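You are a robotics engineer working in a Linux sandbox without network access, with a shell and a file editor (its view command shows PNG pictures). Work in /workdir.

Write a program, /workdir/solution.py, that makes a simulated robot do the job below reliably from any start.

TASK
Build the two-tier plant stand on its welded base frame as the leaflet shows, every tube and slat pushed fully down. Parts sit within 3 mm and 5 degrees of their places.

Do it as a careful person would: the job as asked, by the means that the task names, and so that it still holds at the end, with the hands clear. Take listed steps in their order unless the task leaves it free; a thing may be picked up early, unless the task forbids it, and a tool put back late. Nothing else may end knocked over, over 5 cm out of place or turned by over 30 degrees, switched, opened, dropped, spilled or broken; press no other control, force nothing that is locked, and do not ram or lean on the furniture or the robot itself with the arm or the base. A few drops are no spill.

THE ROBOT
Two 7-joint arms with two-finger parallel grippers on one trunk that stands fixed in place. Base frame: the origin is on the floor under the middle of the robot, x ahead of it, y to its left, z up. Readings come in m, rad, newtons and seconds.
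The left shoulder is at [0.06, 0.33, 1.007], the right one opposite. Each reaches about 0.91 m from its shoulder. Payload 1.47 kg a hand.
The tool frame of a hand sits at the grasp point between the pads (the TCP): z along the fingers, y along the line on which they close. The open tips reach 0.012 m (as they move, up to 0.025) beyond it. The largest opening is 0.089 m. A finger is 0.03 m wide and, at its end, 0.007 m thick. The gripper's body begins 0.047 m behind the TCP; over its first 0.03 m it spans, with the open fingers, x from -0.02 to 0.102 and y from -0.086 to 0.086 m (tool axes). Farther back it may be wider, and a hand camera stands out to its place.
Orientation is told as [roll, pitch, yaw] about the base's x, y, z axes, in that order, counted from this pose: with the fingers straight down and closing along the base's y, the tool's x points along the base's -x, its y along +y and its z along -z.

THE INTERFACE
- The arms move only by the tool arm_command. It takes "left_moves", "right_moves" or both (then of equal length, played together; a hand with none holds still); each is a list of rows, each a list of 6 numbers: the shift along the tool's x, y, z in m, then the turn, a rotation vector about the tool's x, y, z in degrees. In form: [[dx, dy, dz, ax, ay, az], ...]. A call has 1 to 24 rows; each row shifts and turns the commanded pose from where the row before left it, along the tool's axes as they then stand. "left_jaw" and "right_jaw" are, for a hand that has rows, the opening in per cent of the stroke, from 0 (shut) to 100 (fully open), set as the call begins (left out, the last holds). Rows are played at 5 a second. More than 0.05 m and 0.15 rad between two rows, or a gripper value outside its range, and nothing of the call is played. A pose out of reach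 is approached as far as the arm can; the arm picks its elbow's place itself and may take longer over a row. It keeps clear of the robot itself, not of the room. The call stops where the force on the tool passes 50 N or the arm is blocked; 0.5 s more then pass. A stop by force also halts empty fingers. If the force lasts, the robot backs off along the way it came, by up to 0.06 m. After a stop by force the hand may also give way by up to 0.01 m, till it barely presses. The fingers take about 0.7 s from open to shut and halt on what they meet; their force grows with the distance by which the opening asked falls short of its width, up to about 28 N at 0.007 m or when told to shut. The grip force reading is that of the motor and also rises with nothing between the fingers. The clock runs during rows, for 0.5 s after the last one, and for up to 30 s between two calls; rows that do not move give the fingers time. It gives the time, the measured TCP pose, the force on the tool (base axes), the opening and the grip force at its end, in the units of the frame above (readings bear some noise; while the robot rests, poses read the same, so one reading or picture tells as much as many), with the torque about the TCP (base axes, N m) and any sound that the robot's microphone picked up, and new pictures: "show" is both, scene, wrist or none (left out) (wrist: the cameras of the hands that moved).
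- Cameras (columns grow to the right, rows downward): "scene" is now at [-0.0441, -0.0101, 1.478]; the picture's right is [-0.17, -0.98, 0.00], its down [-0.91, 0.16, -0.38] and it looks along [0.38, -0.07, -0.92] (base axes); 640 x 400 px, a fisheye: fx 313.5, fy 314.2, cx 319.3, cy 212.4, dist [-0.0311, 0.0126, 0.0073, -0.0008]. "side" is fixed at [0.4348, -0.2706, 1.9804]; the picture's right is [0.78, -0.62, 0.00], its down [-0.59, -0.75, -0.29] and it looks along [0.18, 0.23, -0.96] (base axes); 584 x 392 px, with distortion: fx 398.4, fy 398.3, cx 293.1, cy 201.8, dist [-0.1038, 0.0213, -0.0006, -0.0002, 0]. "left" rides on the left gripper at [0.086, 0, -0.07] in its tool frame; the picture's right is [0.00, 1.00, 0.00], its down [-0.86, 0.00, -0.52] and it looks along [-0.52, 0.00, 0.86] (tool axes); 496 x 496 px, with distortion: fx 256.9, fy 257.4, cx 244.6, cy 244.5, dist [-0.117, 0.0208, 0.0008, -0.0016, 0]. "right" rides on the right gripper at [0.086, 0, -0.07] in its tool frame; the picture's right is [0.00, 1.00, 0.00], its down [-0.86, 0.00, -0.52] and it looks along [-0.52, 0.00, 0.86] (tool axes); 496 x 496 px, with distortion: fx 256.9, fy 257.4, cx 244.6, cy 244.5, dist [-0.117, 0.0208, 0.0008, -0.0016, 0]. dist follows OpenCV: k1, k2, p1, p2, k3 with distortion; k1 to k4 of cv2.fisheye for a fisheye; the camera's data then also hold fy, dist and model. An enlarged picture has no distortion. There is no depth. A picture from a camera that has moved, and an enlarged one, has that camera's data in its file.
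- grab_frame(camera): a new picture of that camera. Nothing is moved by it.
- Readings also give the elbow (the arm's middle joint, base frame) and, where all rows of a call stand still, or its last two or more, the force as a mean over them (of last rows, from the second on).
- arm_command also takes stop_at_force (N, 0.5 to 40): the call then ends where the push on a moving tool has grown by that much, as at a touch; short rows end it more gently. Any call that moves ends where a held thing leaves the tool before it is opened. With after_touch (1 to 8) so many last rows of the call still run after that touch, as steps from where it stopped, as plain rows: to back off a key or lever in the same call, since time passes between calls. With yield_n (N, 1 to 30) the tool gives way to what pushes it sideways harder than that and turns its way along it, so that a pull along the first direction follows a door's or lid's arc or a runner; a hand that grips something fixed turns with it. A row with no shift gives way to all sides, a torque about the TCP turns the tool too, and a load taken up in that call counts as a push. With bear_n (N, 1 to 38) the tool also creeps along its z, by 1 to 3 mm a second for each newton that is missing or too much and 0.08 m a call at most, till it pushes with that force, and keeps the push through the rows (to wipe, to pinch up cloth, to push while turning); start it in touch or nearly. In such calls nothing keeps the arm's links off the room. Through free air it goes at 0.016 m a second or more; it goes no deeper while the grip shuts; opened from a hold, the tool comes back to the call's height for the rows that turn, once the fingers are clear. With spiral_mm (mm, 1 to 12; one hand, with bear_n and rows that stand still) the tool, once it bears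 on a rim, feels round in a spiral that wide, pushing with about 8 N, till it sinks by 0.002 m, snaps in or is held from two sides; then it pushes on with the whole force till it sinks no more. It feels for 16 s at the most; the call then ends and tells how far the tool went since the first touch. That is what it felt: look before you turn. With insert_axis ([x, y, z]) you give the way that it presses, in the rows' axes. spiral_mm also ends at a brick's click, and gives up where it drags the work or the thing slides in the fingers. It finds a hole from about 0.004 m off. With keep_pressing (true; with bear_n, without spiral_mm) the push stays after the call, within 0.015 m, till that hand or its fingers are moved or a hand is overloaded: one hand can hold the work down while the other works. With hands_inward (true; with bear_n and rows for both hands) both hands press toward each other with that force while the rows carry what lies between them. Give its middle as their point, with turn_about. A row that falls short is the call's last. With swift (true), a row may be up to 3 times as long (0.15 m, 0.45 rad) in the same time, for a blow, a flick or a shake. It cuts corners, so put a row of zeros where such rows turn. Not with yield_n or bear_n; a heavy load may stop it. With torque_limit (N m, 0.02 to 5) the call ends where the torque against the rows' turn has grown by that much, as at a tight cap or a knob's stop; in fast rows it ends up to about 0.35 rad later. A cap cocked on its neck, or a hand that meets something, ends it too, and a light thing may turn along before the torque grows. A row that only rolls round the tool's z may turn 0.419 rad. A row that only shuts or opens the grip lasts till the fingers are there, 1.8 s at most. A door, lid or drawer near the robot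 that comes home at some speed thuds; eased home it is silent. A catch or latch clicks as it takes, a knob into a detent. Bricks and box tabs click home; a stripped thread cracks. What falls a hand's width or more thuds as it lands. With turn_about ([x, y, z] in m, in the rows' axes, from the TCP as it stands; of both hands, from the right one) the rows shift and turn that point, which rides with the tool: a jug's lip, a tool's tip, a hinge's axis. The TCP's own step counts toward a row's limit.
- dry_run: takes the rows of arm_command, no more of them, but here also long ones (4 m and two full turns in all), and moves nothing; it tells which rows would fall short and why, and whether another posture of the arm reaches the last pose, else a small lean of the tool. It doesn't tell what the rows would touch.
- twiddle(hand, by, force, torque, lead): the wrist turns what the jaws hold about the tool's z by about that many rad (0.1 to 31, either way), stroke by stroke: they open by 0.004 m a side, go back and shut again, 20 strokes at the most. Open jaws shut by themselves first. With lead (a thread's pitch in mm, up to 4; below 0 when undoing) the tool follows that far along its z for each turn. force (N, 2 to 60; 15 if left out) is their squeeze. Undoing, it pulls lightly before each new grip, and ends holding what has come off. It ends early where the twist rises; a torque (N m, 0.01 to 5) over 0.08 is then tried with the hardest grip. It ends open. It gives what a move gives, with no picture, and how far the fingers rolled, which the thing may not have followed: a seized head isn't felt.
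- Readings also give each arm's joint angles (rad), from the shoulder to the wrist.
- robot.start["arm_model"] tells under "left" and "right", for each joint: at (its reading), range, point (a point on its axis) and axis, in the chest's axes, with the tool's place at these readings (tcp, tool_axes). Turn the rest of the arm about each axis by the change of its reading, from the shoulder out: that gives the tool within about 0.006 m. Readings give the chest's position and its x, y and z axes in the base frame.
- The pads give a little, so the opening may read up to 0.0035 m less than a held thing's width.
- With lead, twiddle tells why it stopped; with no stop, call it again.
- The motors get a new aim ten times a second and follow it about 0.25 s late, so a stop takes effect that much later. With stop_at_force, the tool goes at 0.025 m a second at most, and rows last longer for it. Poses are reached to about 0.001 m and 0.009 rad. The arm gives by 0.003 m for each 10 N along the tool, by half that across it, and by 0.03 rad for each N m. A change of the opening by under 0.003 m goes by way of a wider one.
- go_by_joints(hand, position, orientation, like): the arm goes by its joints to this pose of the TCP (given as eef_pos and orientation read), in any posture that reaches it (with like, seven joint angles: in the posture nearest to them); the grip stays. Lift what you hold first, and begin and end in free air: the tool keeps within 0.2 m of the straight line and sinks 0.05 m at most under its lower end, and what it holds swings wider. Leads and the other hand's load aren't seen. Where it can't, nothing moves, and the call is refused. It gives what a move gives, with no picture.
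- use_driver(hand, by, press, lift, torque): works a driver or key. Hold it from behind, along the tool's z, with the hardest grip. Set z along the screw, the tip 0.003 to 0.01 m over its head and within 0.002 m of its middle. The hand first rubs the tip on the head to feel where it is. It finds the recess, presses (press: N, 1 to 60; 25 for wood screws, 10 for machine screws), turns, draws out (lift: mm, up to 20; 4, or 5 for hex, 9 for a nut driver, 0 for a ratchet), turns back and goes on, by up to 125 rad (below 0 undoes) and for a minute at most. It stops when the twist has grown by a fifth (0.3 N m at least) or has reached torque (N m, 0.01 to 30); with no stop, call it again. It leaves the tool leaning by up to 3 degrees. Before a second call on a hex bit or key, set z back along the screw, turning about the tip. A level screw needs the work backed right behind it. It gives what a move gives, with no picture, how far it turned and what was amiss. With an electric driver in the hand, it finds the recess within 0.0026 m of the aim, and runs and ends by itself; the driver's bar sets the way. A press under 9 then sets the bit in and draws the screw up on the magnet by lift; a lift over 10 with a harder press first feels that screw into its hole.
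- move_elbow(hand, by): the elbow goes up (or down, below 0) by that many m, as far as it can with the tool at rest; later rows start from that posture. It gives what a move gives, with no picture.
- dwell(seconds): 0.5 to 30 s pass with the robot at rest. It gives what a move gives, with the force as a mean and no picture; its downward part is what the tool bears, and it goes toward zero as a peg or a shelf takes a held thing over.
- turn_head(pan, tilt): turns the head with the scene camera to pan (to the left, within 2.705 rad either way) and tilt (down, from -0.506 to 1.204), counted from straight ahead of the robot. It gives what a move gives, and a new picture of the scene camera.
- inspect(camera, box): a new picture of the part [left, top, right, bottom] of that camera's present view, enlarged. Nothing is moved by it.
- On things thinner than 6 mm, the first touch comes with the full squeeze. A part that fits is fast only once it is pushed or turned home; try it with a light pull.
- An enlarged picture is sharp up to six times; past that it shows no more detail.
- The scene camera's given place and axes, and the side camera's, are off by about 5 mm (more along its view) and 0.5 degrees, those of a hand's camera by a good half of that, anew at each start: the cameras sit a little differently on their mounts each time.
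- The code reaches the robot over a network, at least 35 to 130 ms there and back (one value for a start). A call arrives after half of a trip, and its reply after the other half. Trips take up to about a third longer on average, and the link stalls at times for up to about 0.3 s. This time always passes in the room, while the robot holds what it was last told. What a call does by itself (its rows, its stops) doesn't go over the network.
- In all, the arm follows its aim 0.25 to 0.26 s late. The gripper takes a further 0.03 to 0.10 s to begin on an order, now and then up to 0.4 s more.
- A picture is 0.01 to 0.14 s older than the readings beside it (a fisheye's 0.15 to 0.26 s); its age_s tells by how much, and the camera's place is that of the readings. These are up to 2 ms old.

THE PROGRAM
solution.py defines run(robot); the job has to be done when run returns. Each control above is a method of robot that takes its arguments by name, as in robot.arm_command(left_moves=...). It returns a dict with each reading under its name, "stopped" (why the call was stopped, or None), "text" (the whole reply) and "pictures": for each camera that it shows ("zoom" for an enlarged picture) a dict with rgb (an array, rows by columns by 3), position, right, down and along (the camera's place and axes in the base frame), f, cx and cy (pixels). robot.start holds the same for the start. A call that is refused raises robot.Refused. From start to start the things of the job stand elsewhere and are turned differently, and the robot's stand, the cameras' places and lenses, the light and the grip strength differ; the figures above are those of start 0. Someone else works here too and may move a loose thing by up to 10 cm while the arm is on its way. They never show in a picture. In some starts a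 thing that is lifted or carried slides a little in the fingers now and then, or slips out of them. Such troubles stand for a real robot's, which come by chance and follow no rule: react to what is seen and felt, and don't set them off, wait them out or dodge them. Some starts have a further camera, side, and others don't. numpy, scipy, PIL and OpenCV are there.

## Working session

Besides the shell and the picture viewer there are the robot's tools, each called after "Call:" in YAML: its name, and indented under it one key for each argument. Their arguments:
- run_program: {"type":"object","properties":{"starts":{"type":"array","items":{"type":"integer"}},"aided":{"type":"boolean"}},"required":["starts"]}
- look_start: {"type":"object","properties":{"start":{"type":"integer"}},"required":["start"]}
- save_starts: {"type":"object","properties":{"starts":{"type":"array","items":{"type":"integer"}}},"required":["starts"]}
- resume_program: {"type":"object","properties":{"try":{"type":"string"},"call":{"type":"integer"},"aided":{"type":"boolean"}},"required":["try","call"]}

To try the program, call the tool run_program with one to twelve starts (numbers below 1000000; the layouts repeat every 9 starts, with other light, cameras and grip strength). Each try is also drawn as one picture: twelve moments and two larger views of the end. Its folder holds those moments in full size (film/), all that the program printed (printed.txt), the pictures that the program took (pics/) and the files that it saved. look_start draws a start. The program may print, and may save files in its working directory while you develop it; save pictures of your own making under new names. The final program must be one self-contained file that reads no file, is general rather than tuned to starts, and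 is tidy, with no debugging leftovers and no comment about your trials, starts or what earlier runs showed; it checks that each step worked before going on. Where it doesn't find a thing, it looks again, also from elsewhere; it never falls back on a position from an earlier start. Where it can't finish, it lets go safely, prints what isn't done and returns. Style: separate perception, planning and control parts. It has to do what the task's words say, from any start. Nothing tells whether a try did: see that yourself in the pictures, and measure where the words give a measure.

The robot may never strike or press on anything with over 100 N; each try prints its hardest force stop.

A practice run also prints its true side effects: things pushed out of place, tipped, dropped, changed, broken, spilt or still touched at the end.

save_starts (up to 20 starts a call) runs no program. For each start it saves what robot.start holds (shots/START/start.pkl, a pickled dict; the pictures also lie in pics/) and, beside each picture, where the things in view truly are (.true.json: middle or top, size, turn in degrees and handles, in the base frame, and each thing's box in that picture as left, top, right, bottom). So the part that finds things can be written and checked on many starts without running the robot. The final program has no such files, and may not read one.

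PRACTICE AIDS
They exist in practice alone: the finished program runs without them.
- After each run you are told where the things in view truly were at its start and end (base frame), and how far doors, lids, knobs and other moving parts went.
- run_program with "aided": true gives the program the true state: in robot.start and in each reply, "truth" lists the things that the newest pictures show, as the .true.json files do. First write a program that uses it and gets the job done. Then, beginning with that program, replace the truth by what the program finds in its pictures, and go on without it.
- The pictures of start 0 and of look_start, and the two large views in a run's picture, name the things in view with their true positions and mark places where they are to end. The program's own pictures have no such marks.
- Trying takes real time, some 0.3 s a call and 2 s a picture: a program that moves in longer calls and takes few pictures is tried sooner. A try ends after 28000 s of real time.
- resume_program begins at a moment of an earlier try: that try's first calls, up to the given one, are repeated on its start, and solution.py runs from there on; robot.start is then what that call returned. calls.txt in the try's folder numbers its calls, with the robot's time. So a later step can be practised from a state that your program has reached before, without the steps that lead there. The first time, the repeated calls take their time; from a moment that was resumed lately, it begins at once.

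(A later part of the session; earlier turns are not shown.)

```bash
cd /workdir && ls && wc -l src/*.py dev/*.py && cat dev/build.sh && cat dev/debug.py
```

```text
dev
pics
runs
shots
solution.py
src
start0
   252 src/a_models.py
   546 src/b_perception.py
   326 src/c_planning.py
   107 src/d_control.py
   346 src/e_job.py
    56 dev/base.py
    68 dev/calib0.py
    16 dev/cam.py
    57 dev/debug.py
     6 dev/ed.py
    36 dev/events.py
    21 dev/inhand.py
    38 dev/kin.py
    27 dev/meas.py
     7 dev/mont.py
    36 dev/off.py
    62 dev/rp.py
  1577 dev/sol.py
    69 dev/t1.py
    23 dev/t2.py
    43 dev/vis0.py
  3719 total
#!/bin/sh
cd /workdir
cat src/[a-e]_*.py > /tmp/sol.py
cp /tmp/sol.py dev/sol.py
if [ "$1" = debug ]; then cat /tmp/sol.py dev/debug.py $2 > solution.py; elif [ "$1" = final ]; then cp /tmp/sol.py solution.py; fi


# ---- development recorder (not part of the final program)
import pickle as _pickle, time as _time, traceback as _tb
np.set_printoptions(precision=1, suppress=True, linewidth=200)
_LOG = None
_NOW = [0, 0.0]
def _log(*a):
    _LOG.write('%4d %6.1f ' % tuple(_NOW) + ' '.join(str(x) for x in a) + '\n'); _LOG.flush()
def _show(P, Q=None):
    if Q is None: return np.r_[P[:3, 3] * 1000, twist_of(P)[3:] / DEGREE]
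    return np.r_[(P[:3, 3] - Q[:3, 3]) * 1000, twist_of(P @ inverse(Q))[3:] / DEGREE]
def _o(T): return (round(np.degrees(np.arctan2(T[1, 0], T[0, 0]))), round(np.degrees(np.arccos(np.clip(-T[2, 2], -1, 1)))), round(np.degrees(np.arcsin(np.clip(T[2, 1], -1, 1)))))
class _Rec:
    def __init__(s, robot):
        s._r = robot; s.start = robot.start; s.Refused = robot.Refused; s._f = open('rec.pkl', 'wb'); s._put('start', {}, robot.start)
    def _put(s, name, kw, r):
        if isinstance(r, dict): r = dict(r, pictures={k: {a: b for a, b in p.items() if a != 'rgb'} for k, p in r.get('pictures', {}).items()})
        _pickle.dump((name, kw, r), s._f); s._f.flush()
    def __getattr__(s, name):
        def call(**kw):
            try: r = getattr(s._r, name)(**kw)
            except s.Refused as e:
                s._put(name, kw, str(e)); _NOW[0] += 1; _log('REFUSED', name, str(e)[:200]); raise
            s._put(name, kw, r); _NOW[0] += 1; _NOW[1] = r.get('time', _NOW[1])
            extra = [l for l in r['text'].split('\n') if any(w in l for w in ('sound', 'heard', 'thud', 'click', 'leant', 'out of reach', 'spiral', 'felt'))]
            if r['stopped'] or extra: _log('  reply', name, {k: v for k, v in kw.items() if not k.endswith('moves')} if name == 'arm_command' else '', (r['stopped'] or '')[:90], [x[:160] for x in extra if x[:20] not in (r['stopped'] or '')], r.get('left_force'), r.get('right_force'))
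            return r
        return call
def _wrap(owner, name, after):
    old = owner[name] if isinstance(owner, dict) else getattr(owner, name)
    def new(*a, **k):
        t = _time.process_time(); r = old(*a, **k); after(r, _time.process_time() - t, *a); return r
    if isinstance(owner, dict): owner[name] = new
    else: setattr(owner, name, new)
_G = globals()
_wrap(_G, 'take_stock', lambda r, t, v, sc: _log('STOCK', r, '%.1fs' % t, 'frame', _show(sc.frame.pose), 'holder', sc.holder and _show(sc.holder.pose)[[0, 1, 5]], 'seated', len(sc.seated), ''.join('\n                 %s %s x%s z%s' % (b.shape.name, b.position * 1000, np.round(b.pose[:3, 0] * 10), np.round(b.pose[:3, 2] * 10)) for b in sc.loose)))
_wrap(_G, 'calibrate', lambda r, t, *a: _log('CALIB', r and (r[0]['left'] * 1000, r[0]['right'] * 1000, _show(r[1]))))
_wrap(_G, 'identify', lambda r, t, sh, p, lv, *a: _log('  ident', sh.name, lv, _show(p), '->', _show(r.pose), 'q%.2f' % r.quality) if not lv or r.quality < 0.8 else None)
_wrap(_G, 'fit_in_hand', lambda r, t, sh, p, v, sc: _log('  inhand', sh.name, (lambda w: np.r_[w[:3] * 1000, w[3:] / DEGREE])(twist_of(inverse(v.tool) @ r.pose @ inverse(p) @ v.tool)), 'q%.2f m%.2f' % (r.quality, r.missed), np.sqrt(np.diag(r.covariance))[[0, 2, 4]] * [1000, 1000, 57]))
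_wrap(_G, 'update_stand', lambda r, t, v, sc, *a: _log('  stand', r, _show(sc.frame.pose)[[0, 1, 5]]))
_wrap(_G, 'misplacement', lambda r, t, slot, v, sc: _log('  placed?', slot.name, _show(r[0].pose, sc.frame.pose @ slot.pose), 'q%.2f m%.2f e%.1f' % (r[0].quality, r[0].missed, r[1] * 1000)) if slot in sc.seated or r[0].quality > 0.5 else None)
_wrap(Planner, 'next_move', lambda m, t, *a: _log('MOVE', m and (m.hand, m.part.shape.name, m.part.position * 1000, _o(m.pick.tool), m.pick.opening, '->', m.target.slot.name if m.target.slot else m.target.pose[:3, 3] * 1000, _o(m.target.pose @ m.grasp.pose), round(m.grasp.cost, 2)), '%.1fs' % t))
_wrap(Builder, 'seat', lambda r, t, b, arm, load, tg: _log('  seat', r, _show(arm.tool @ load.pose, tg.pose)))
_wrap(Arm, 'feel_down', lambda r, t, *a: _log('  SPIRAL'))
_wrap(Arm, 'swing', lambda r, t, arm, g, q: _log('  swing', arm.hand, r, np.round(arm.joints, 1), np.round(q, 1)) if np.abs(arm.joints - q).max() > 0.5 else None)
_print, _run = print, run
def print(*a):
    _log('PRINT', *a)
    if 'in place' not in a[0]: _print(*a)
def run(robot):
    global _LOG
    _LOG = open('log.txt', 'w')
    try: _run(_Rec(robot))
    except Exception:
        _log(_tb.format_exc()); raise
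    finally: _log('cpu', _time.process_time())
```

```bash
cd /workdir && cat src/a_models.py
```

```text
"""Builds the two-tier plant stand: lower slats, uprights, top rails, top slats.

The file has five parts: models of the things, perception (finding and fitting those models in the pictures of the
hand cameras), planning (grasps, reach and clearance), control (moving one arm) and the job that ties them together.
Poses are 4 x 4 matrices in the robot's base frame; lengths are in metres.
"""
from collections import namedtuple
from functools import cache
from itertools import product

import cv2
import numpy as np
from scipy.ndimage import gaussian_filter1d, map_coordinates, maximum_filter1d
from scipy.optimize import least_squares
from scipy.spatial.transform import Rotation

# ======================================================================================================================
# Geometry
# ======================================================================================================================

X, Y, Z = np.eye(3)
DEGREE = np.pi / 180


def shift(x=0.0, y=0.0, z=0.0):
    pose = np.eye(4)
    pose[:3, 3] = x, y, z
    return pose


def motion(twist):
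    """The pose given by a shift (first three numbers) and a rotation vector (last three)."""
    pose = shift(*twist[:3])
    pose[:3, :3] = cv2.Rodrigues(np.array(twist[3:], float))[0]
    return pose


def twist_of(pose):
    return np.r_[pose[:3, 3], Rotation.from_matrix(pose[:3, :3]).as_rotvec()]


def turn(axis, degrees):
    return motion(np.r_[0, 0, 0, axis * degrees * DEGREE])


def inverse(pose):
    return np.linalg.inv(pose)


def apply(pose, points):
    return points @ pose[:3, :3].T + pose[:3, 3]


def unit(vectors):
    return vectors / np.maximum(np.linalg.norm(vectors, axis=-1, keepdims=True), 1e-12)


def gap(a, b):
    """Distance and angle between two poses."""
    twist = twist_of(inverse(a) @ b)
    return np.linalg.norm(twist[:3]), np.linalg.norm(twist[3:])


def between(a, b, share):
    return a @ motion(share * twist_of(inverse(a) @ b))


def hand_pose(position, heading, lean):
    """A tool pose whose fingers lean from straight down toward the heading, with the camera on that side."""
    return shift(*position) @ turn(Z, heading) @ turn(Y, -lean) @ turn(X, 180)


# ======================================================================================================================
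# Models
# ======================================================================================================================

PAINT, WOOD, STEEL, TABLE, HAND, NOTHING = range(6)


def box(centre, size, material, bevel=0.0):
    return np.r_[centre, np.array(size) / 2, material, bevel]


class Shape:
    """A rigid thing made of boxes. A part's x runs along its length, from the middle of its first box."""

    def __init__(self, name, boxes, symmetries=(np.eye(4),)):
        self.name = name
        self.boxes = np.array(boxes)
        self.symmetries = list(symmetries)
        self.half = self.boxes[0, 3:6]
        self.material = int(self.boxes[0, 6])
        self.radius = np.linalg.norm(np.abs(self.boxes[:, :3]) + self.boxes[:, 3:6], axis=1).max()


class Body:
    """A shape at a pose."""

    def __init__(self, shape, pose):
        self.shape, self.pose = shape, pose

    @property
    def position(self):
        return self.pose[:3, 3]


def distances(points, bodies):
    """How far each point is from the nearest of the bodies; below zero inside one."""
    least = np.full(len(points), np.inf)
    for body in bodies:
        local = body.pose[:3, :3].T @ (points - body.position).T
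        for solid in body.shape.boxes:
            beyond = np.abs(local - solid[:3, None]) - solid[3:6, None]
            least = np.minimum(least, np.linalg.norm(np.maximum(beyond, 0), axis=0) + np.minimum(beyond.max(0), 0))
    return least


def surface_points(shape, spacing):
    """Points all over the faces of a shape's boxes; on big boxes they lie farther apart."""
    points = []
    for solid in shape.boxes:
        counts = np.clip(np.ceil(2 * solid[3:6] / max(spacing, solid[3:6].min() * 0.6)), 1, 16).astype(int) + 1
        lattice = np.array(list(product(*(np.linspace(-1, 1, count) for count in counts))))
        points.append(solid[:3] + lattice[np.abs(lattice).max(1) == 1] * solid[3:6])
    return np.vstack(points)


def lowered(body, height):
    """The body's pose when it is moved up or down until its lowest point is at that height."""
    boxes = body.shape.boxes
    lowest = (apply(body.pose, boxes[:, :3])[:, 2] - boxes[:, 3:6] @ np.abs(body.pose[2, :3])).min()
    return shift(z=height - lowest) @ body.pose


class Slot:
    """A part's place on the frame, and how deep it goes onto its pins or plugs there."""

    def __init__(self, name, shape, pose, depth):
        self.name, self.shape, self.pose, self.depth = name, shape, pose, depth


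SIDES = (1, -1)
HALF_TURNS = [np.eye(4), turn(Z, 180)]
QUARTER_TURNS = [flip @ turn(X, roll) for flip in HALF_TURNS for roll in (0, 180, 90, 270)]
CORNER_X, CORNER_Y, BAR, BEVEL, WALL = 0.08, 0.1, 0.02, 0.0015, 0.0015
PIN, PLUG, HOLE_RADIUS = (0.008, 0.008, 0.012), (0.016, 0.016, 0.024), 0.0048
LOWER_PINS, UPPER_PINS = (0.046, 0.0, -0.046), (0.069, 0.023, -0.023, -0.069)
LOWER_DECK, UPPER_DECK = 0.024, 0.164

SLAT = Shape("slat", [box((0, 0, 0), (0.226, 0.03, 0.015), WOOD)],
             [flip @ turn(X, roll) for flip in HALF_TURNS for roll in (0, 180)])
TUBE = Shape("upright", [box((0, 0, 0), (0.12, BAR, BAR), PAINT)], QUARTER_TURNS)
RAIL = Shape("top rail", [box((0, 0, 0), (0.18, BAR, BAR), PAINT, BEVEL)]
             + [box((side * CORNER_X, 0, -0.022), PLUG, STEEL) for side in SIDES]
             + [box((x, 0, 0.016), PIN, STEEL) for x in UPPER_PINS], HALF_TURNS)
FRAME = Shape("base frame", [box((0, side * CORNER_Y, 0.014), (0.18, BAR, BAR), PAINT, BEVEL) for side in SIDES]
              + [box((side * CORNER_X, 0, 0.014), (BAR, 0.18, BAR), PAINT, BEVEL) for side in SIDES]
              + [box((a * CORNER_X, b * CORNER_Y, 0.036), PLUG, STEEL) for a, b in product(SIDES, SIDES)]
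              + [box((x, side * CORNER_Y, 0.03), PIN, STEEL) for x, side in product(LOWER_PINS, SIDES)], HALF_TURNS)
HOLDER = Shape("parts holder", [box((0, 0, 0.004), (0.28, 0.116, 0.008), WOOD)]
               + [box((x, side * 0.032, 0.015), (0.014, 0.014, 0.014), WOOD)
                  for x, side in product((-0.121, -0.069), SIDES)]
               + [box((0.047 + a * CORNER_X, b * 0.032 + c * 0.012, 0.015), (0.024, 0.006, 0.014), WOOD)
                  for a, b, c in product(SIDES, SIDES, SIDES)], HALF_TURNS)

# Where the holder keeps the uprights and rails.
POCKETS = ([(TUBE, shift(x, side * 0.032, 0.068) @ turn(Y, -90)) for x, side in product((-0.121, -0.069), SIDES)]
           + [(RAIL, shift(0.047, side * 0.032, 0.042)) for side in SIDES])

# The leaflet's steps in their order.
STEPS = [[Slot(f"lower slat {i + 1}", SLAT, shift(x, 0, LOWER_DECK + SLAT.half[2]) @ turn(Z, 90), PIN[2])
          for i, x in enumerate(LOWER_PINS)],
         [Slot(f"upright {i + 1}", TUBE, shift(a * CORNER_X, b * CORNER_Y, LOWER_DECK + 0.06) @ turn(Y, -90), PLUG[2])
          for i, (a, b) in enumerate(product(SIDES, SIDES))],
         [Slot(f"top rail {i + 1}", RAIL, shift(0, side * CORNER_Y, UPPER_DECK - BAR / 2), PLUG[2])
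          for i, side in enumerate(SIDES)],
         [Slot(f"top slat {i + 1}", SLAT, shift(x, 0, UPPER_DECK + SLAT.half[2]) @ turn(Z, 90), PIN[2])
          for i, x in enumerate(UPPER_PINS)]]
SLOTS = [slot for step in STEPS for slot in step]


@cache
def borne_by(slot):
    """The later parts that sit on this one."""
    return [other for other in SLOTS[SLOTS.index(slot) + 1:]
            if distances(apply(other.pose, surface_points(other.shape, 0.008)), [Body(slot.shape, slot.pose)]).min() < 0.002]


HANDS = ("left", "right")
STROKE, FINGER_REACH, FINGER_HALF_WIDTH = 0.089, 0.025, 0.015


def gripper_shape(opening, camera=True):
    """The gripper in its tool frame: fingers, links, housing and, if asked for, wrist and camera."""
    spans = [(-0.022, 0.03, -0.057, 0.057, -0.15, -0.045)]
    for side in SIDES:
        for half_width, thickness, back, front in ((FINGER_HALF_WIDTH, 0.007, -0.025, FINGER_REACH),
                                                   (0.01, 0.013, -0.025, 0.011),
                                                   (0.013, 0.021, -0.036, -0.014), (0.013, 0.034, -0.045, -0.027),
                                                   (0.009, 0.049, -0.075, -0.036)):
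            inner, outer = sorted((side * opening / 2, side * (opening / 2 + thickness)))
            spans.append((-half_width, half_width, inner, outer, back, front))
    if camera:
        spans += [(0.03, 0.102, -0.023, 0.023, -0.11, -0.047), (-0.05, 0.05, -0.05, 0.05, -0.29, -0.11)]
    spans = np.array(spans)
    return Shape("gripper", [box((low + high) / 2, high - low, HAND) for low, high in zip(spans[:, ::2], spans[:, 1::2])])


# The part of the room that the program works in: about the height at which it looks for the table top, and how far
# to the sides and ahead the arms go.
WORK_HEIGHT, WORK_FRONT, WORK_BACK, WORK_SIDE = 0.74, 0.46, 1.0, 0.6


class Scene:
    """What is known of the things on the table."""

    def __init__(self):
        self.height, self.front = WORK_HEIGHT, WORK_FRONT
        self.frame = self.holder = None
        self.seated = []
        self.loose = []

    def table(self):
        size = (1.0, 2 * WORK_SIDE, 0.04)
        return Body(Shape("table", [box((0, 0, 0), size, TABLE)]), shift(self.front + 0.5, 0, self.height - 0.02))

    def stand(self, slots=None):
        """The frame with the parts that sit on it, as one body."""
        boxes = [FRAME.boxes]
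        for slot in self.seated if slots is None else slots:
            own = slot.shape.boxes
            boxes.append(np.c_[apply(slot.pose, own[:, :3]), own[:, 3:6] @ np.abs(slot.pose[:3, :3].T), own[:, 6:]])
        return Body(Shape("stand", np.vstack(boxes)), self.frame.pose)

    def others(self, *left_out):
        """Table, holder and loose parts."""
        return [body for body in [self.table(), self.holder] + self.loose if body and body not in left_out]

    def bodies(self, *left_out):
        return self.others(*left_out) + ([self.stand()] if self.frame else [])

    def open_slots(self):
        """The places still to be filled in the first unfinished step."""
        unfilled = ([slot for slot in step if slot not in self.seated] for step in STEPS)
        return next((slots for slots in unfilled if slots), [])

    def missing(self, shape):
        """How many parts of a shape are neither on the stand nor known to lie about."""
        return (sum(slot.shape is shape for slot in SLOTS if slot not in self.seated)
                - sum(part.shape is shape for part in self.loose))
```

```bash
cd /workdir && sed -n 1,290p src/b_perception.py
```

```text
# ======================================================================================================================
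# Perception
# ======================================================================================================================

Fit = namedtuple("Fit", "pose quality missed covariance")

# How far a pose may be off before a fit: shifts, then turns.
RESTING = np.array([0.002, 0.002, 0.0005, 0.2 * DEGREE, 0.2 * DEGREE, 1 * DEGREE])
NUDGED = np.array([0.006, 0.006, 0.001, 0.3 * DEGREE, 0.3 * DEGREE, 2.5 * DEGREE])
ADRIFT = np.array([0.005, 0.004, 0.005, 8 * DEGREE, 3 * DEGREE, 2 * DEGREE])
ON_PINS = np.array([0.001, 0.001, 0.003, 1.5 * DEGREE, 1.5 * DEGREE, 0.7 * DEGREE])
GRIPPED = np.array([0.0008, 0.0005, 0.0008, 0.3 * DEGREE, 0.4 * DEGREE, 0.3 * DEGREE])
SLID = np.array([0.004, 0.0005, 0.004, 0.3 * DEGREE, 3 * DEGREE, 0.3 * DEGREE])
UNCALIBRATED = np.array([0.005, 0.005, 0.005, 1.5 * DEGREE, 1.5 * DEGREE, 1.5 * DEGREE])
GOOD_FIT, REFUTED = 0.55, 0.45  # the least quality of a fit that counts; the share missed where a thing is gone
GLARE = 0.15  # pixels by which the light side of an edge spills over the dark one


def cast(eye, rays, bodies):
    """For each ray from the eye: the multiple of it at which it first meets a body, and that body's material."""
    depth, material = np.full(len(rays), np.inf), np.full(len(rays), NOTHING)
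    lengths = np.linalg.norm(rays, axis=1)
    for body in bodies:
        toward = body.position - eye
        ahead = np.flatnonzero(toward @ toward - (rays @ toward / lengths) ** 2 < body.shape.radius ** 2)
        if not len(ahead):
            continue
        origin = apply(inverse(body.pose), eye)
        local = body.pose[:3, :3].T @ rays[ahead].T
        slope = 1 / np.where(np.abs(local) < 1e-9, 1e-9, local)
        steepness = np.abs(slope)
        for solid in body.shape.boxes:
            middle, half = (solid[:3] - origin)[:, None] * slope, solid[3:6, None] * steepness
            enter, leave = (middle - half).max(0), (middle + half).min(0)
            hit = (enter < leave) & (enter > 0) & (enter < depth[ahead])
            depth[ahead[hit]], material[ahead[hit]] = enter[hit], solid[6]
    return depth, material


def colour_cast(rgb):
    """A camera's colour for grey, from a picture whose upper part is mostly table and wall."""
    upper = rgb[:len(rgb) * 3 // 5].reshape(-1, 3) + 1.0
    lighter = upper[upper[:, 2] >= np.median(upper[:, 2])]
    return np.median(lighter / lighter[:, 1:2], axis=0)


class View:
    """A picture of a hand camera, with the camera's pose and the gripper that hides a part of it."""

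    def __init__(self, hand, picture, tool, opening, mount, grey):
        self.hand, self.tool = hand, tool
        self.stated = shift(*picture["position"])
        axes = np.c_[picture["right"], picture["down"], picture["along"]]
        self.stated[:3, :3] = Rotation.from_matrix(axes).as_matrix()
        self.remount(mount)
        self.lens = np.array([[picture["f"], 0, picture["cx"]], [0, picture["fy"], picture["cy"]], [0, 0, 1]])
        self.distortion = np.array(picture["dist"], float)
        self.gripper = Body(gripper_shape(opening, camera=False), tool)
        self.gripper.shape.boxes[:, 3:6] += 0.001
        rgb = (picture["rgb"] / grey).astype(np.float32)
        self.size = len(rgb)
        self.red, self.warmth = rgb[..., 0].copy(), rgb[..., 0] - rgb[..., 2]

    def remount(self, mount):
        """Corrects the stated camera pose by the error of its mount."""
        self.pose = self.stated @ motion(mount)
        self.eye = self.pose[:3, 3]

    def project(self, points):
        local = (points - self.eye) @ self.pose[:3, :3]
        depth = np.maximum(local[..., 2], 1e-3)
        x, y = local[..., 0] / depth, local[..., 1] / depth
        k1, k2, p1, p2, k3 = self.distortion
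        r2 = x * x + y * y
        gain = 1 + r2 * (k1 + r2 * (k2 + r2 * k3))
        x, y = x * gain + 2 * p1 * x * y + p2 * (r2 + 2 * x * x), y * gain + p1 * (r2 + 2 * y * y) + 2 * p2 * x * y
        return np.stack([self.lens[0, 0] * x + self.lens[0, 2], self.lens[1, 1] * y + self.lens[1, 2]], -1)

    def rays(self, pixels):
        flat = cv2.undistortPointsIter(pixels.reshape(-1, 1, 2).astype(float), self.lens, self.distortion, None, None,
                                       (cv2.TERM_CRITERIA_COUNT, 15, 0)).reshape(-1, 2)
        return unit(np.c_[flat, np.ones(len(flat))]) @ self.pose[:3, :3].T

    def contains(self, pixels, margin=4):
        return ((pixels > margin) & (pixels < self.size - 1 - margin)).all(-1)

    def likeness(self, material):
        """How much each pixel looks like bare wood or like dark paint, from 0 to 1."""
        red, warmth = cv2.blur(self.red, (3, 3)), cv2.blur(self.warmth, (3, 3))
        wood = np.clip((warmth / (red + 25) - 0.12) / 0.08, 0, 1)
        if material == WOOD:
            return wood
        around = cv2.morphologyEx(red, cv2.MORPH_CLOSE, np.ones((51, 51), np.uint8))
        return np.clip((0.78 - red / (around + 1)) / 0.2, 0, 1) * (1 - wood)


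def read(image, pixels):
    return map_coordinates(image, [pixels[..., 1], pixels[..., 0]], order=1, mode="nearest")


# ---------------------------------------------------------------------------------------------------- fitting to edges

LENGTHWISE, CROSSWISE, BORE = range(3)


@cache
def edge_points(shape):
    """Points on the edges of a shape's long boxes and of its holes, one a row: place, normals of the two faces,
    material, bevel and kind of edge."""
    rows = []
    for solid in shape.boxes[shape.boxes[:, 3:6].max(1) > 0.05]:
        centre, half = solid[:3], solid[3:6]
        for along, a, b in product(range(3), SIDES, SIDES):
            tangent, first, second = np.roll(np.eye(3), -along, axis=0) * [[1], [a], [b]]
            reach = half[along] - 0.002
            count = max(2, int(reach / (0.002 if reach > 0.02 else 0.0008)))
            corner = centre + (first + second) * half
            rows += [np.r_[corner + tangent * t, first, second, solid[6:], CROSSWISE if along else LENGTHWISE]
                     for t in np.linspace(-reach, reach, count)]
    if shape is SLAT:
        for end, side, angle in product(SIDES, SIDES, np.arange(14) * np.pi / 7):
            out = np.array([np.cos(angle), np.sin(angle), 0])
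            hole = end * CORNER_Y * X + side * shape.half[2] * Z
            rows.append(np.r_[hole + HOLE_RADIUS * out, side * Z, -out, WOOD, 0, CROSSWISE])
    if shape is TUBE:
        for end, out, t in product(SIDES, (Y, Z, -Y, -Z), np.linspace(-0.006, 0.006, 6)):
            place = end * shape.half[0] * X + out * (BAR / 2 - WALL) + t * np.cross(X, out)
            rows.append(np.r_[place, end * X, out, PAINT, 0, BORE])
    return np.array(rows)


def visible_edges(body, edges, view, others):
    """The edge points that should show in the view, with their tangents and outward directions.

    Paint is seen by its outline against something lighter and well behind it, since shadows blur an edge close to
    the table. Wood is seen by the rim of its upper face, and a tube's upper end, from near, by its dark bore."""
    turned = body.pose[:3, :3].T
    points, first, second = apply(body.pose, edges[:, :3]), edges[:, 3:6] @ turned, edges[:, 6:9] @ turned
    wood, bore = edges[:, 9] == WOOD, edges[:, 11] == BORE
    swap = ((second[:, 2] > first[:, 2]) & ~bore)[:, None]
    upper, lower = np.where(swap, second, first), np.where(swap, first, second)
    sight, distance = unit(view.eye - points), np.linalg.norm(view.eye - points, axis=1)
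    upper_seen, lower_seen = (upper * sight).sum(1), (lower * sight).sum(1)
    outline = (upper_seen * lower_seen < 0) & ~bore
    lit = upper[:, 2] > 0.7
    keep = np.select([wood, bore], [lit & (upper_seen > 0.2), lit & (upper_seen > 0.6) & (distance < 0.18)], outline)
    keep &= view.contains(view.project(points))
    points, upper, lower, sight, distance, wood, bore, outline, edges = (
        column[keep] for column in (points, upper, lower, sight, distance, wood, bore, outline, edges))
    tangent = np.cross(upper, lower)
    out = unit(np.cross(tangent, sight))
    out *= np.sign((out * np.where(outline[:, None], upper + lower, lower)).sum(1))[:, None]
    points = points + edges[:, 10:11] * (out - upper - lower)
    rays, aside = points - view.eye, out * distance[:, None] * 2.5 / view.lens[0, 0]
    bodies = others + [body, view.gripper]
    inner_depth, inner = cast(view.eye, rays - 0.6 * aside, bodies)
    outer_depth, outer = cast(view.eye, rays + aside, bodies)
    hidden, behind = (1 - inner_depth) * distance, (outer_depth - 1) * distance
    seen = (inner == edges[:, 9]) & (hidden < np.where(wood | bore, 0.005, 0.02))
    seen &= np.select([wood, bore], [(outer != HAND) & (behind > -0.003) & ((outer != WOOD) | (behind < 0.01)), True],
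                      np.isin(outer, (TABLE, WOOD)) & (behind > np.where(lower[:, 2] < -0.7, 0.04, 0.011)))
    return points[seen], tangent[seen], out[seen], wood[seen], edges[seen, 11] == LENGTHWISE


def edge_profiles(body, edges, views, others, pivot, offsets):
    """For each visible edge point: the picture's contrast at the offsets across it, how many pixels it moves across
    for each coordinate of a twist about the pivot, and whether it runs lengthwise."""
    contrasts, slopes, kinds = [np.zeros((0, len(offsets)))], [np.zeros((0, 6))], [np.zeros(0, bool)]
    for view in views:
        points, tangent, out, wood, lengthwise = visible_edges(body, edges, view, others)
        if not len(points):
            continue
        pixels = view.project(points)
        along = unit(view.project(points + 1e-4 * tangent) - pixels)
        across = along[:, ::-1] * [1, -1]
        across *= np.sign(((view.project(points + 1e-4 * out) - pixels) * across).sum(1))[:, None]
        pull = np.stack([((view.project(points + 1e-5 * axis) - pixels) * across).sum(1) / 1e-5
                         for axis in pivot[:3, :3].T], 1)
        slopes.append(np.c_[pull, np.cross(apply(inverse(pivot), points), pull)])
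        line = pixels[:, None] + (offsets + np.where(wood, GLARE, -GLARE)[:, None])[..., None] * across[:, None]
        profile = np.mean([np.where(wood[:, None], -read(view.warmth, line + side * along[:, None]),
                                    read(view.red, line + side * along[:, None])) for side in (-1, 0, 1)], axis=0)
        contrasts.append(gaussian_filter1d(profile, 1.4, axis=1, order=1) * 2)
        kinds.append(lengthwise)
    return np.vstack(contrasts), np.vstack(slopes), np.concatenate(kinds)


def best_twist(contrast, slopes, offsets, spread):
    """Tries twists within the spread, ever more finely, for the one that puts most edge points on an edge."""
    random = np.random.default_rng(0)
    strength = np.tanh(np.maximum(contrast, 0) / 10)
    rows, best = np.arange(len(slopes)), np.zeros(6)
    for scale, width in ((1.2, 9), (0.4, 5), (0.12, 3)):
        twists = best + random.normal(size=(1500, 6)) * spread * scale
        twists[0] = best
        columns = np.clip(np.rint((twists @ slopes.T - offsets[0]) * 2), 0, len(offsets) - 1).astype(int)
        scores = maximum_filter1d(strength, width, axis=1)[rows, columns].mean(1)
        best = twists[np.argmax(scores - 0.003 * ((twists / spread) ** 2).sum(1))]
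    return best


def nearest_edges(contrast, offsets):
    """The offset of the strongest edge on each profile, and whether there is one."""
    rows, peak = np.arange(len(contrast)), contrast[:, 1:-1].argmax(1) + 1
    left, top, right = (contrast[rows, peak + step] for step in (-1, 0, 1))
    refinement = np.clip(0.5 * (left - right) / np.minimum(left - 2 * top + right, -1e-6), -1, 1)
    return offsets[peak] + 0.5 * refinement, (top > 4) & (top >= left) & (top >= right)


def fit(body, views, others, spread, pivot=None):
    """Fits a body's pose to its edges in the views.

    The spread tells how far the pose may be off, along and about the axes of the pivot (the base's axes at the body
    unless given). The quality is the share of edge points found, on the lengthwise or the other edges, whichever is
    worse. Missed is the share of all that should show and don't. The covariance tells how well the views pin the
    pose down."""
    pivot = shift(*body.position) if pivot is None else pivot
    edges, local = edge_points(body.shape), inverse(pivot) @ body.pose
    twist = np.zeros(6)
    for reach in (45, 3, 2.5, 2.5):
        offsets = np.arange(-reach, reach + 0.1, 0.5)
        moved = pivot @ motion(twist)
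        contrast, slopes, lengthwise = edge_profiles(Body(body.shape, moved @ local), edges, views, others, moved,
                                                     offsets)
        if len(slopes) < 8:
            return Fit(body.pose, 0.0, 0.0, np.diag(spread ** 2))
        if reach > 3:
            twist = best_twist(contrast, slopes, offsets, spread)
            continue
        found, valid = nearest_edges(contrast, offsets)
        step = np.zeros(6)
        for tolerance in (1.5, 0.8, 0.5, 0.5):
            weights = valid / (1 + ((found - slopes @ step) / tolerance) ** 2) / 0.8 ** 2
            information = slopes.T @ (slopes * weights[:, None]) + np.diag(spread ** -2)
            step = np.linalg.solve(information, slopes.T @ (weights * found) - twist / spread ** 2)
        twist = twist + step
    matched = valid & (np.abs(found - slopes @ step) < 1.0)
    quality = min(matched[group].sum() / (group.sum() + 2) for group in (lengthwise, ~lengthwise))
    return Fit(pivot @ motion(twist) @ local, quality, (~matched).sum() / (len(matched) + 10), np.linalg.inv(information))


def calibrate(views, scene):
    """The errors of the two camera mounts and the frame's pose that make all views of the frame agree."""
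    fits = [(view, fit(scene.frame, [view], scene.others(), UNCALIBRATED)) for view in views]
    fits = [(view, found) for view, found in fits if found.quality > GOOD_FIT]
    if any(sum(view.hand == hand for view, _ in fits) < 2 for hand in HANDS):
        return None
    arm_noise = np.diag([0.0004] * 3 + [0.002] * 3) ** 2
    weights = [np.linalg.inv(np.linalg.cholesky(found.covariance + arm_noise)) for _, found in fits]

    def unpack(numbers):
        return dict(zip(HANDS, numbers[:12].reshape(2, 6))), scene.frame.pose @ motion(np.r_[numbers[12:15], 0, 0, numbers[15]])

    def misfit(numbers):
        mounts, frame = unpack(numbers)
        parts = [mount / ([0.003] * 3 + [0.005] * 3) for mount in mounts.values()]
        for (view, found), weight in zip(fits, weights):
            seen = view.stated @ motion(mounts[view.hand]) @ inverse(view.pose) @ found.pose
            parts.append(weight @ np.r_[seen[:3, 3] - frame[:3, 3], twist_of(seen @ inverse(frame))[3:]])
        return np.concatenate(parts)

    return unpack(least_squares(misfit, np.zeros(16), x_scale=0.001, loss="soft_l1", f_scale=2).x)


# ----------------------------------------------------------------------------------------------------------- searching

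class Hull:
    """The space over the table that looks like a material in every view, though no known body explains it."""

    CELL = 0.004

    def __init__(self, material, views, scene, known):
        self.corner = np.array([WORK_FRONT, -WORK_SIDE, scene.height - 0.02])
        size = np.ceil(np.array([WORK_BACK - WORK_FRONT, 2 * WORK_SIDE, 0.23]) / self.CELL).astype(int)
        self.cells = np.zeros(size, np.float32)
        maps = [self.votes(material, view, known) for view in views]
        plane = np.indices(size[:2]).reshape(2, -1).T
        for level in range(1, size[2] - 1):
            points = self.corner + np.c_[plane, np.full(len(plane), level)] * self.CELL
            least, voters = np.ones(len(points)), np.zeros(len(points))
            for view, (vote, depth) in zip(views, maps):
                alive = np.flatnonzero(least > 0)
                pixels = view.project(points[alive])
                shown = view.contains(pixels)
                alive, (column, row) = alive[shown], np.rint(pixels[shown] / 2).astype(int).T
                counts = (vote[row, column] >= 0) & (np.linalg.norm(points[alive] - view.eye, axis=1) < depth[row, column])
                alive = alive[counts]
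                least[alive] = np.minimum(least[alive], vote[row, column][counts])
                voters[alive] += 1
            self.cells[1:-1, 1:-1, level] = (least * np.minimum(voters / 2, 1)).reshape(size[:2])[1:-1, 1:-1]
```

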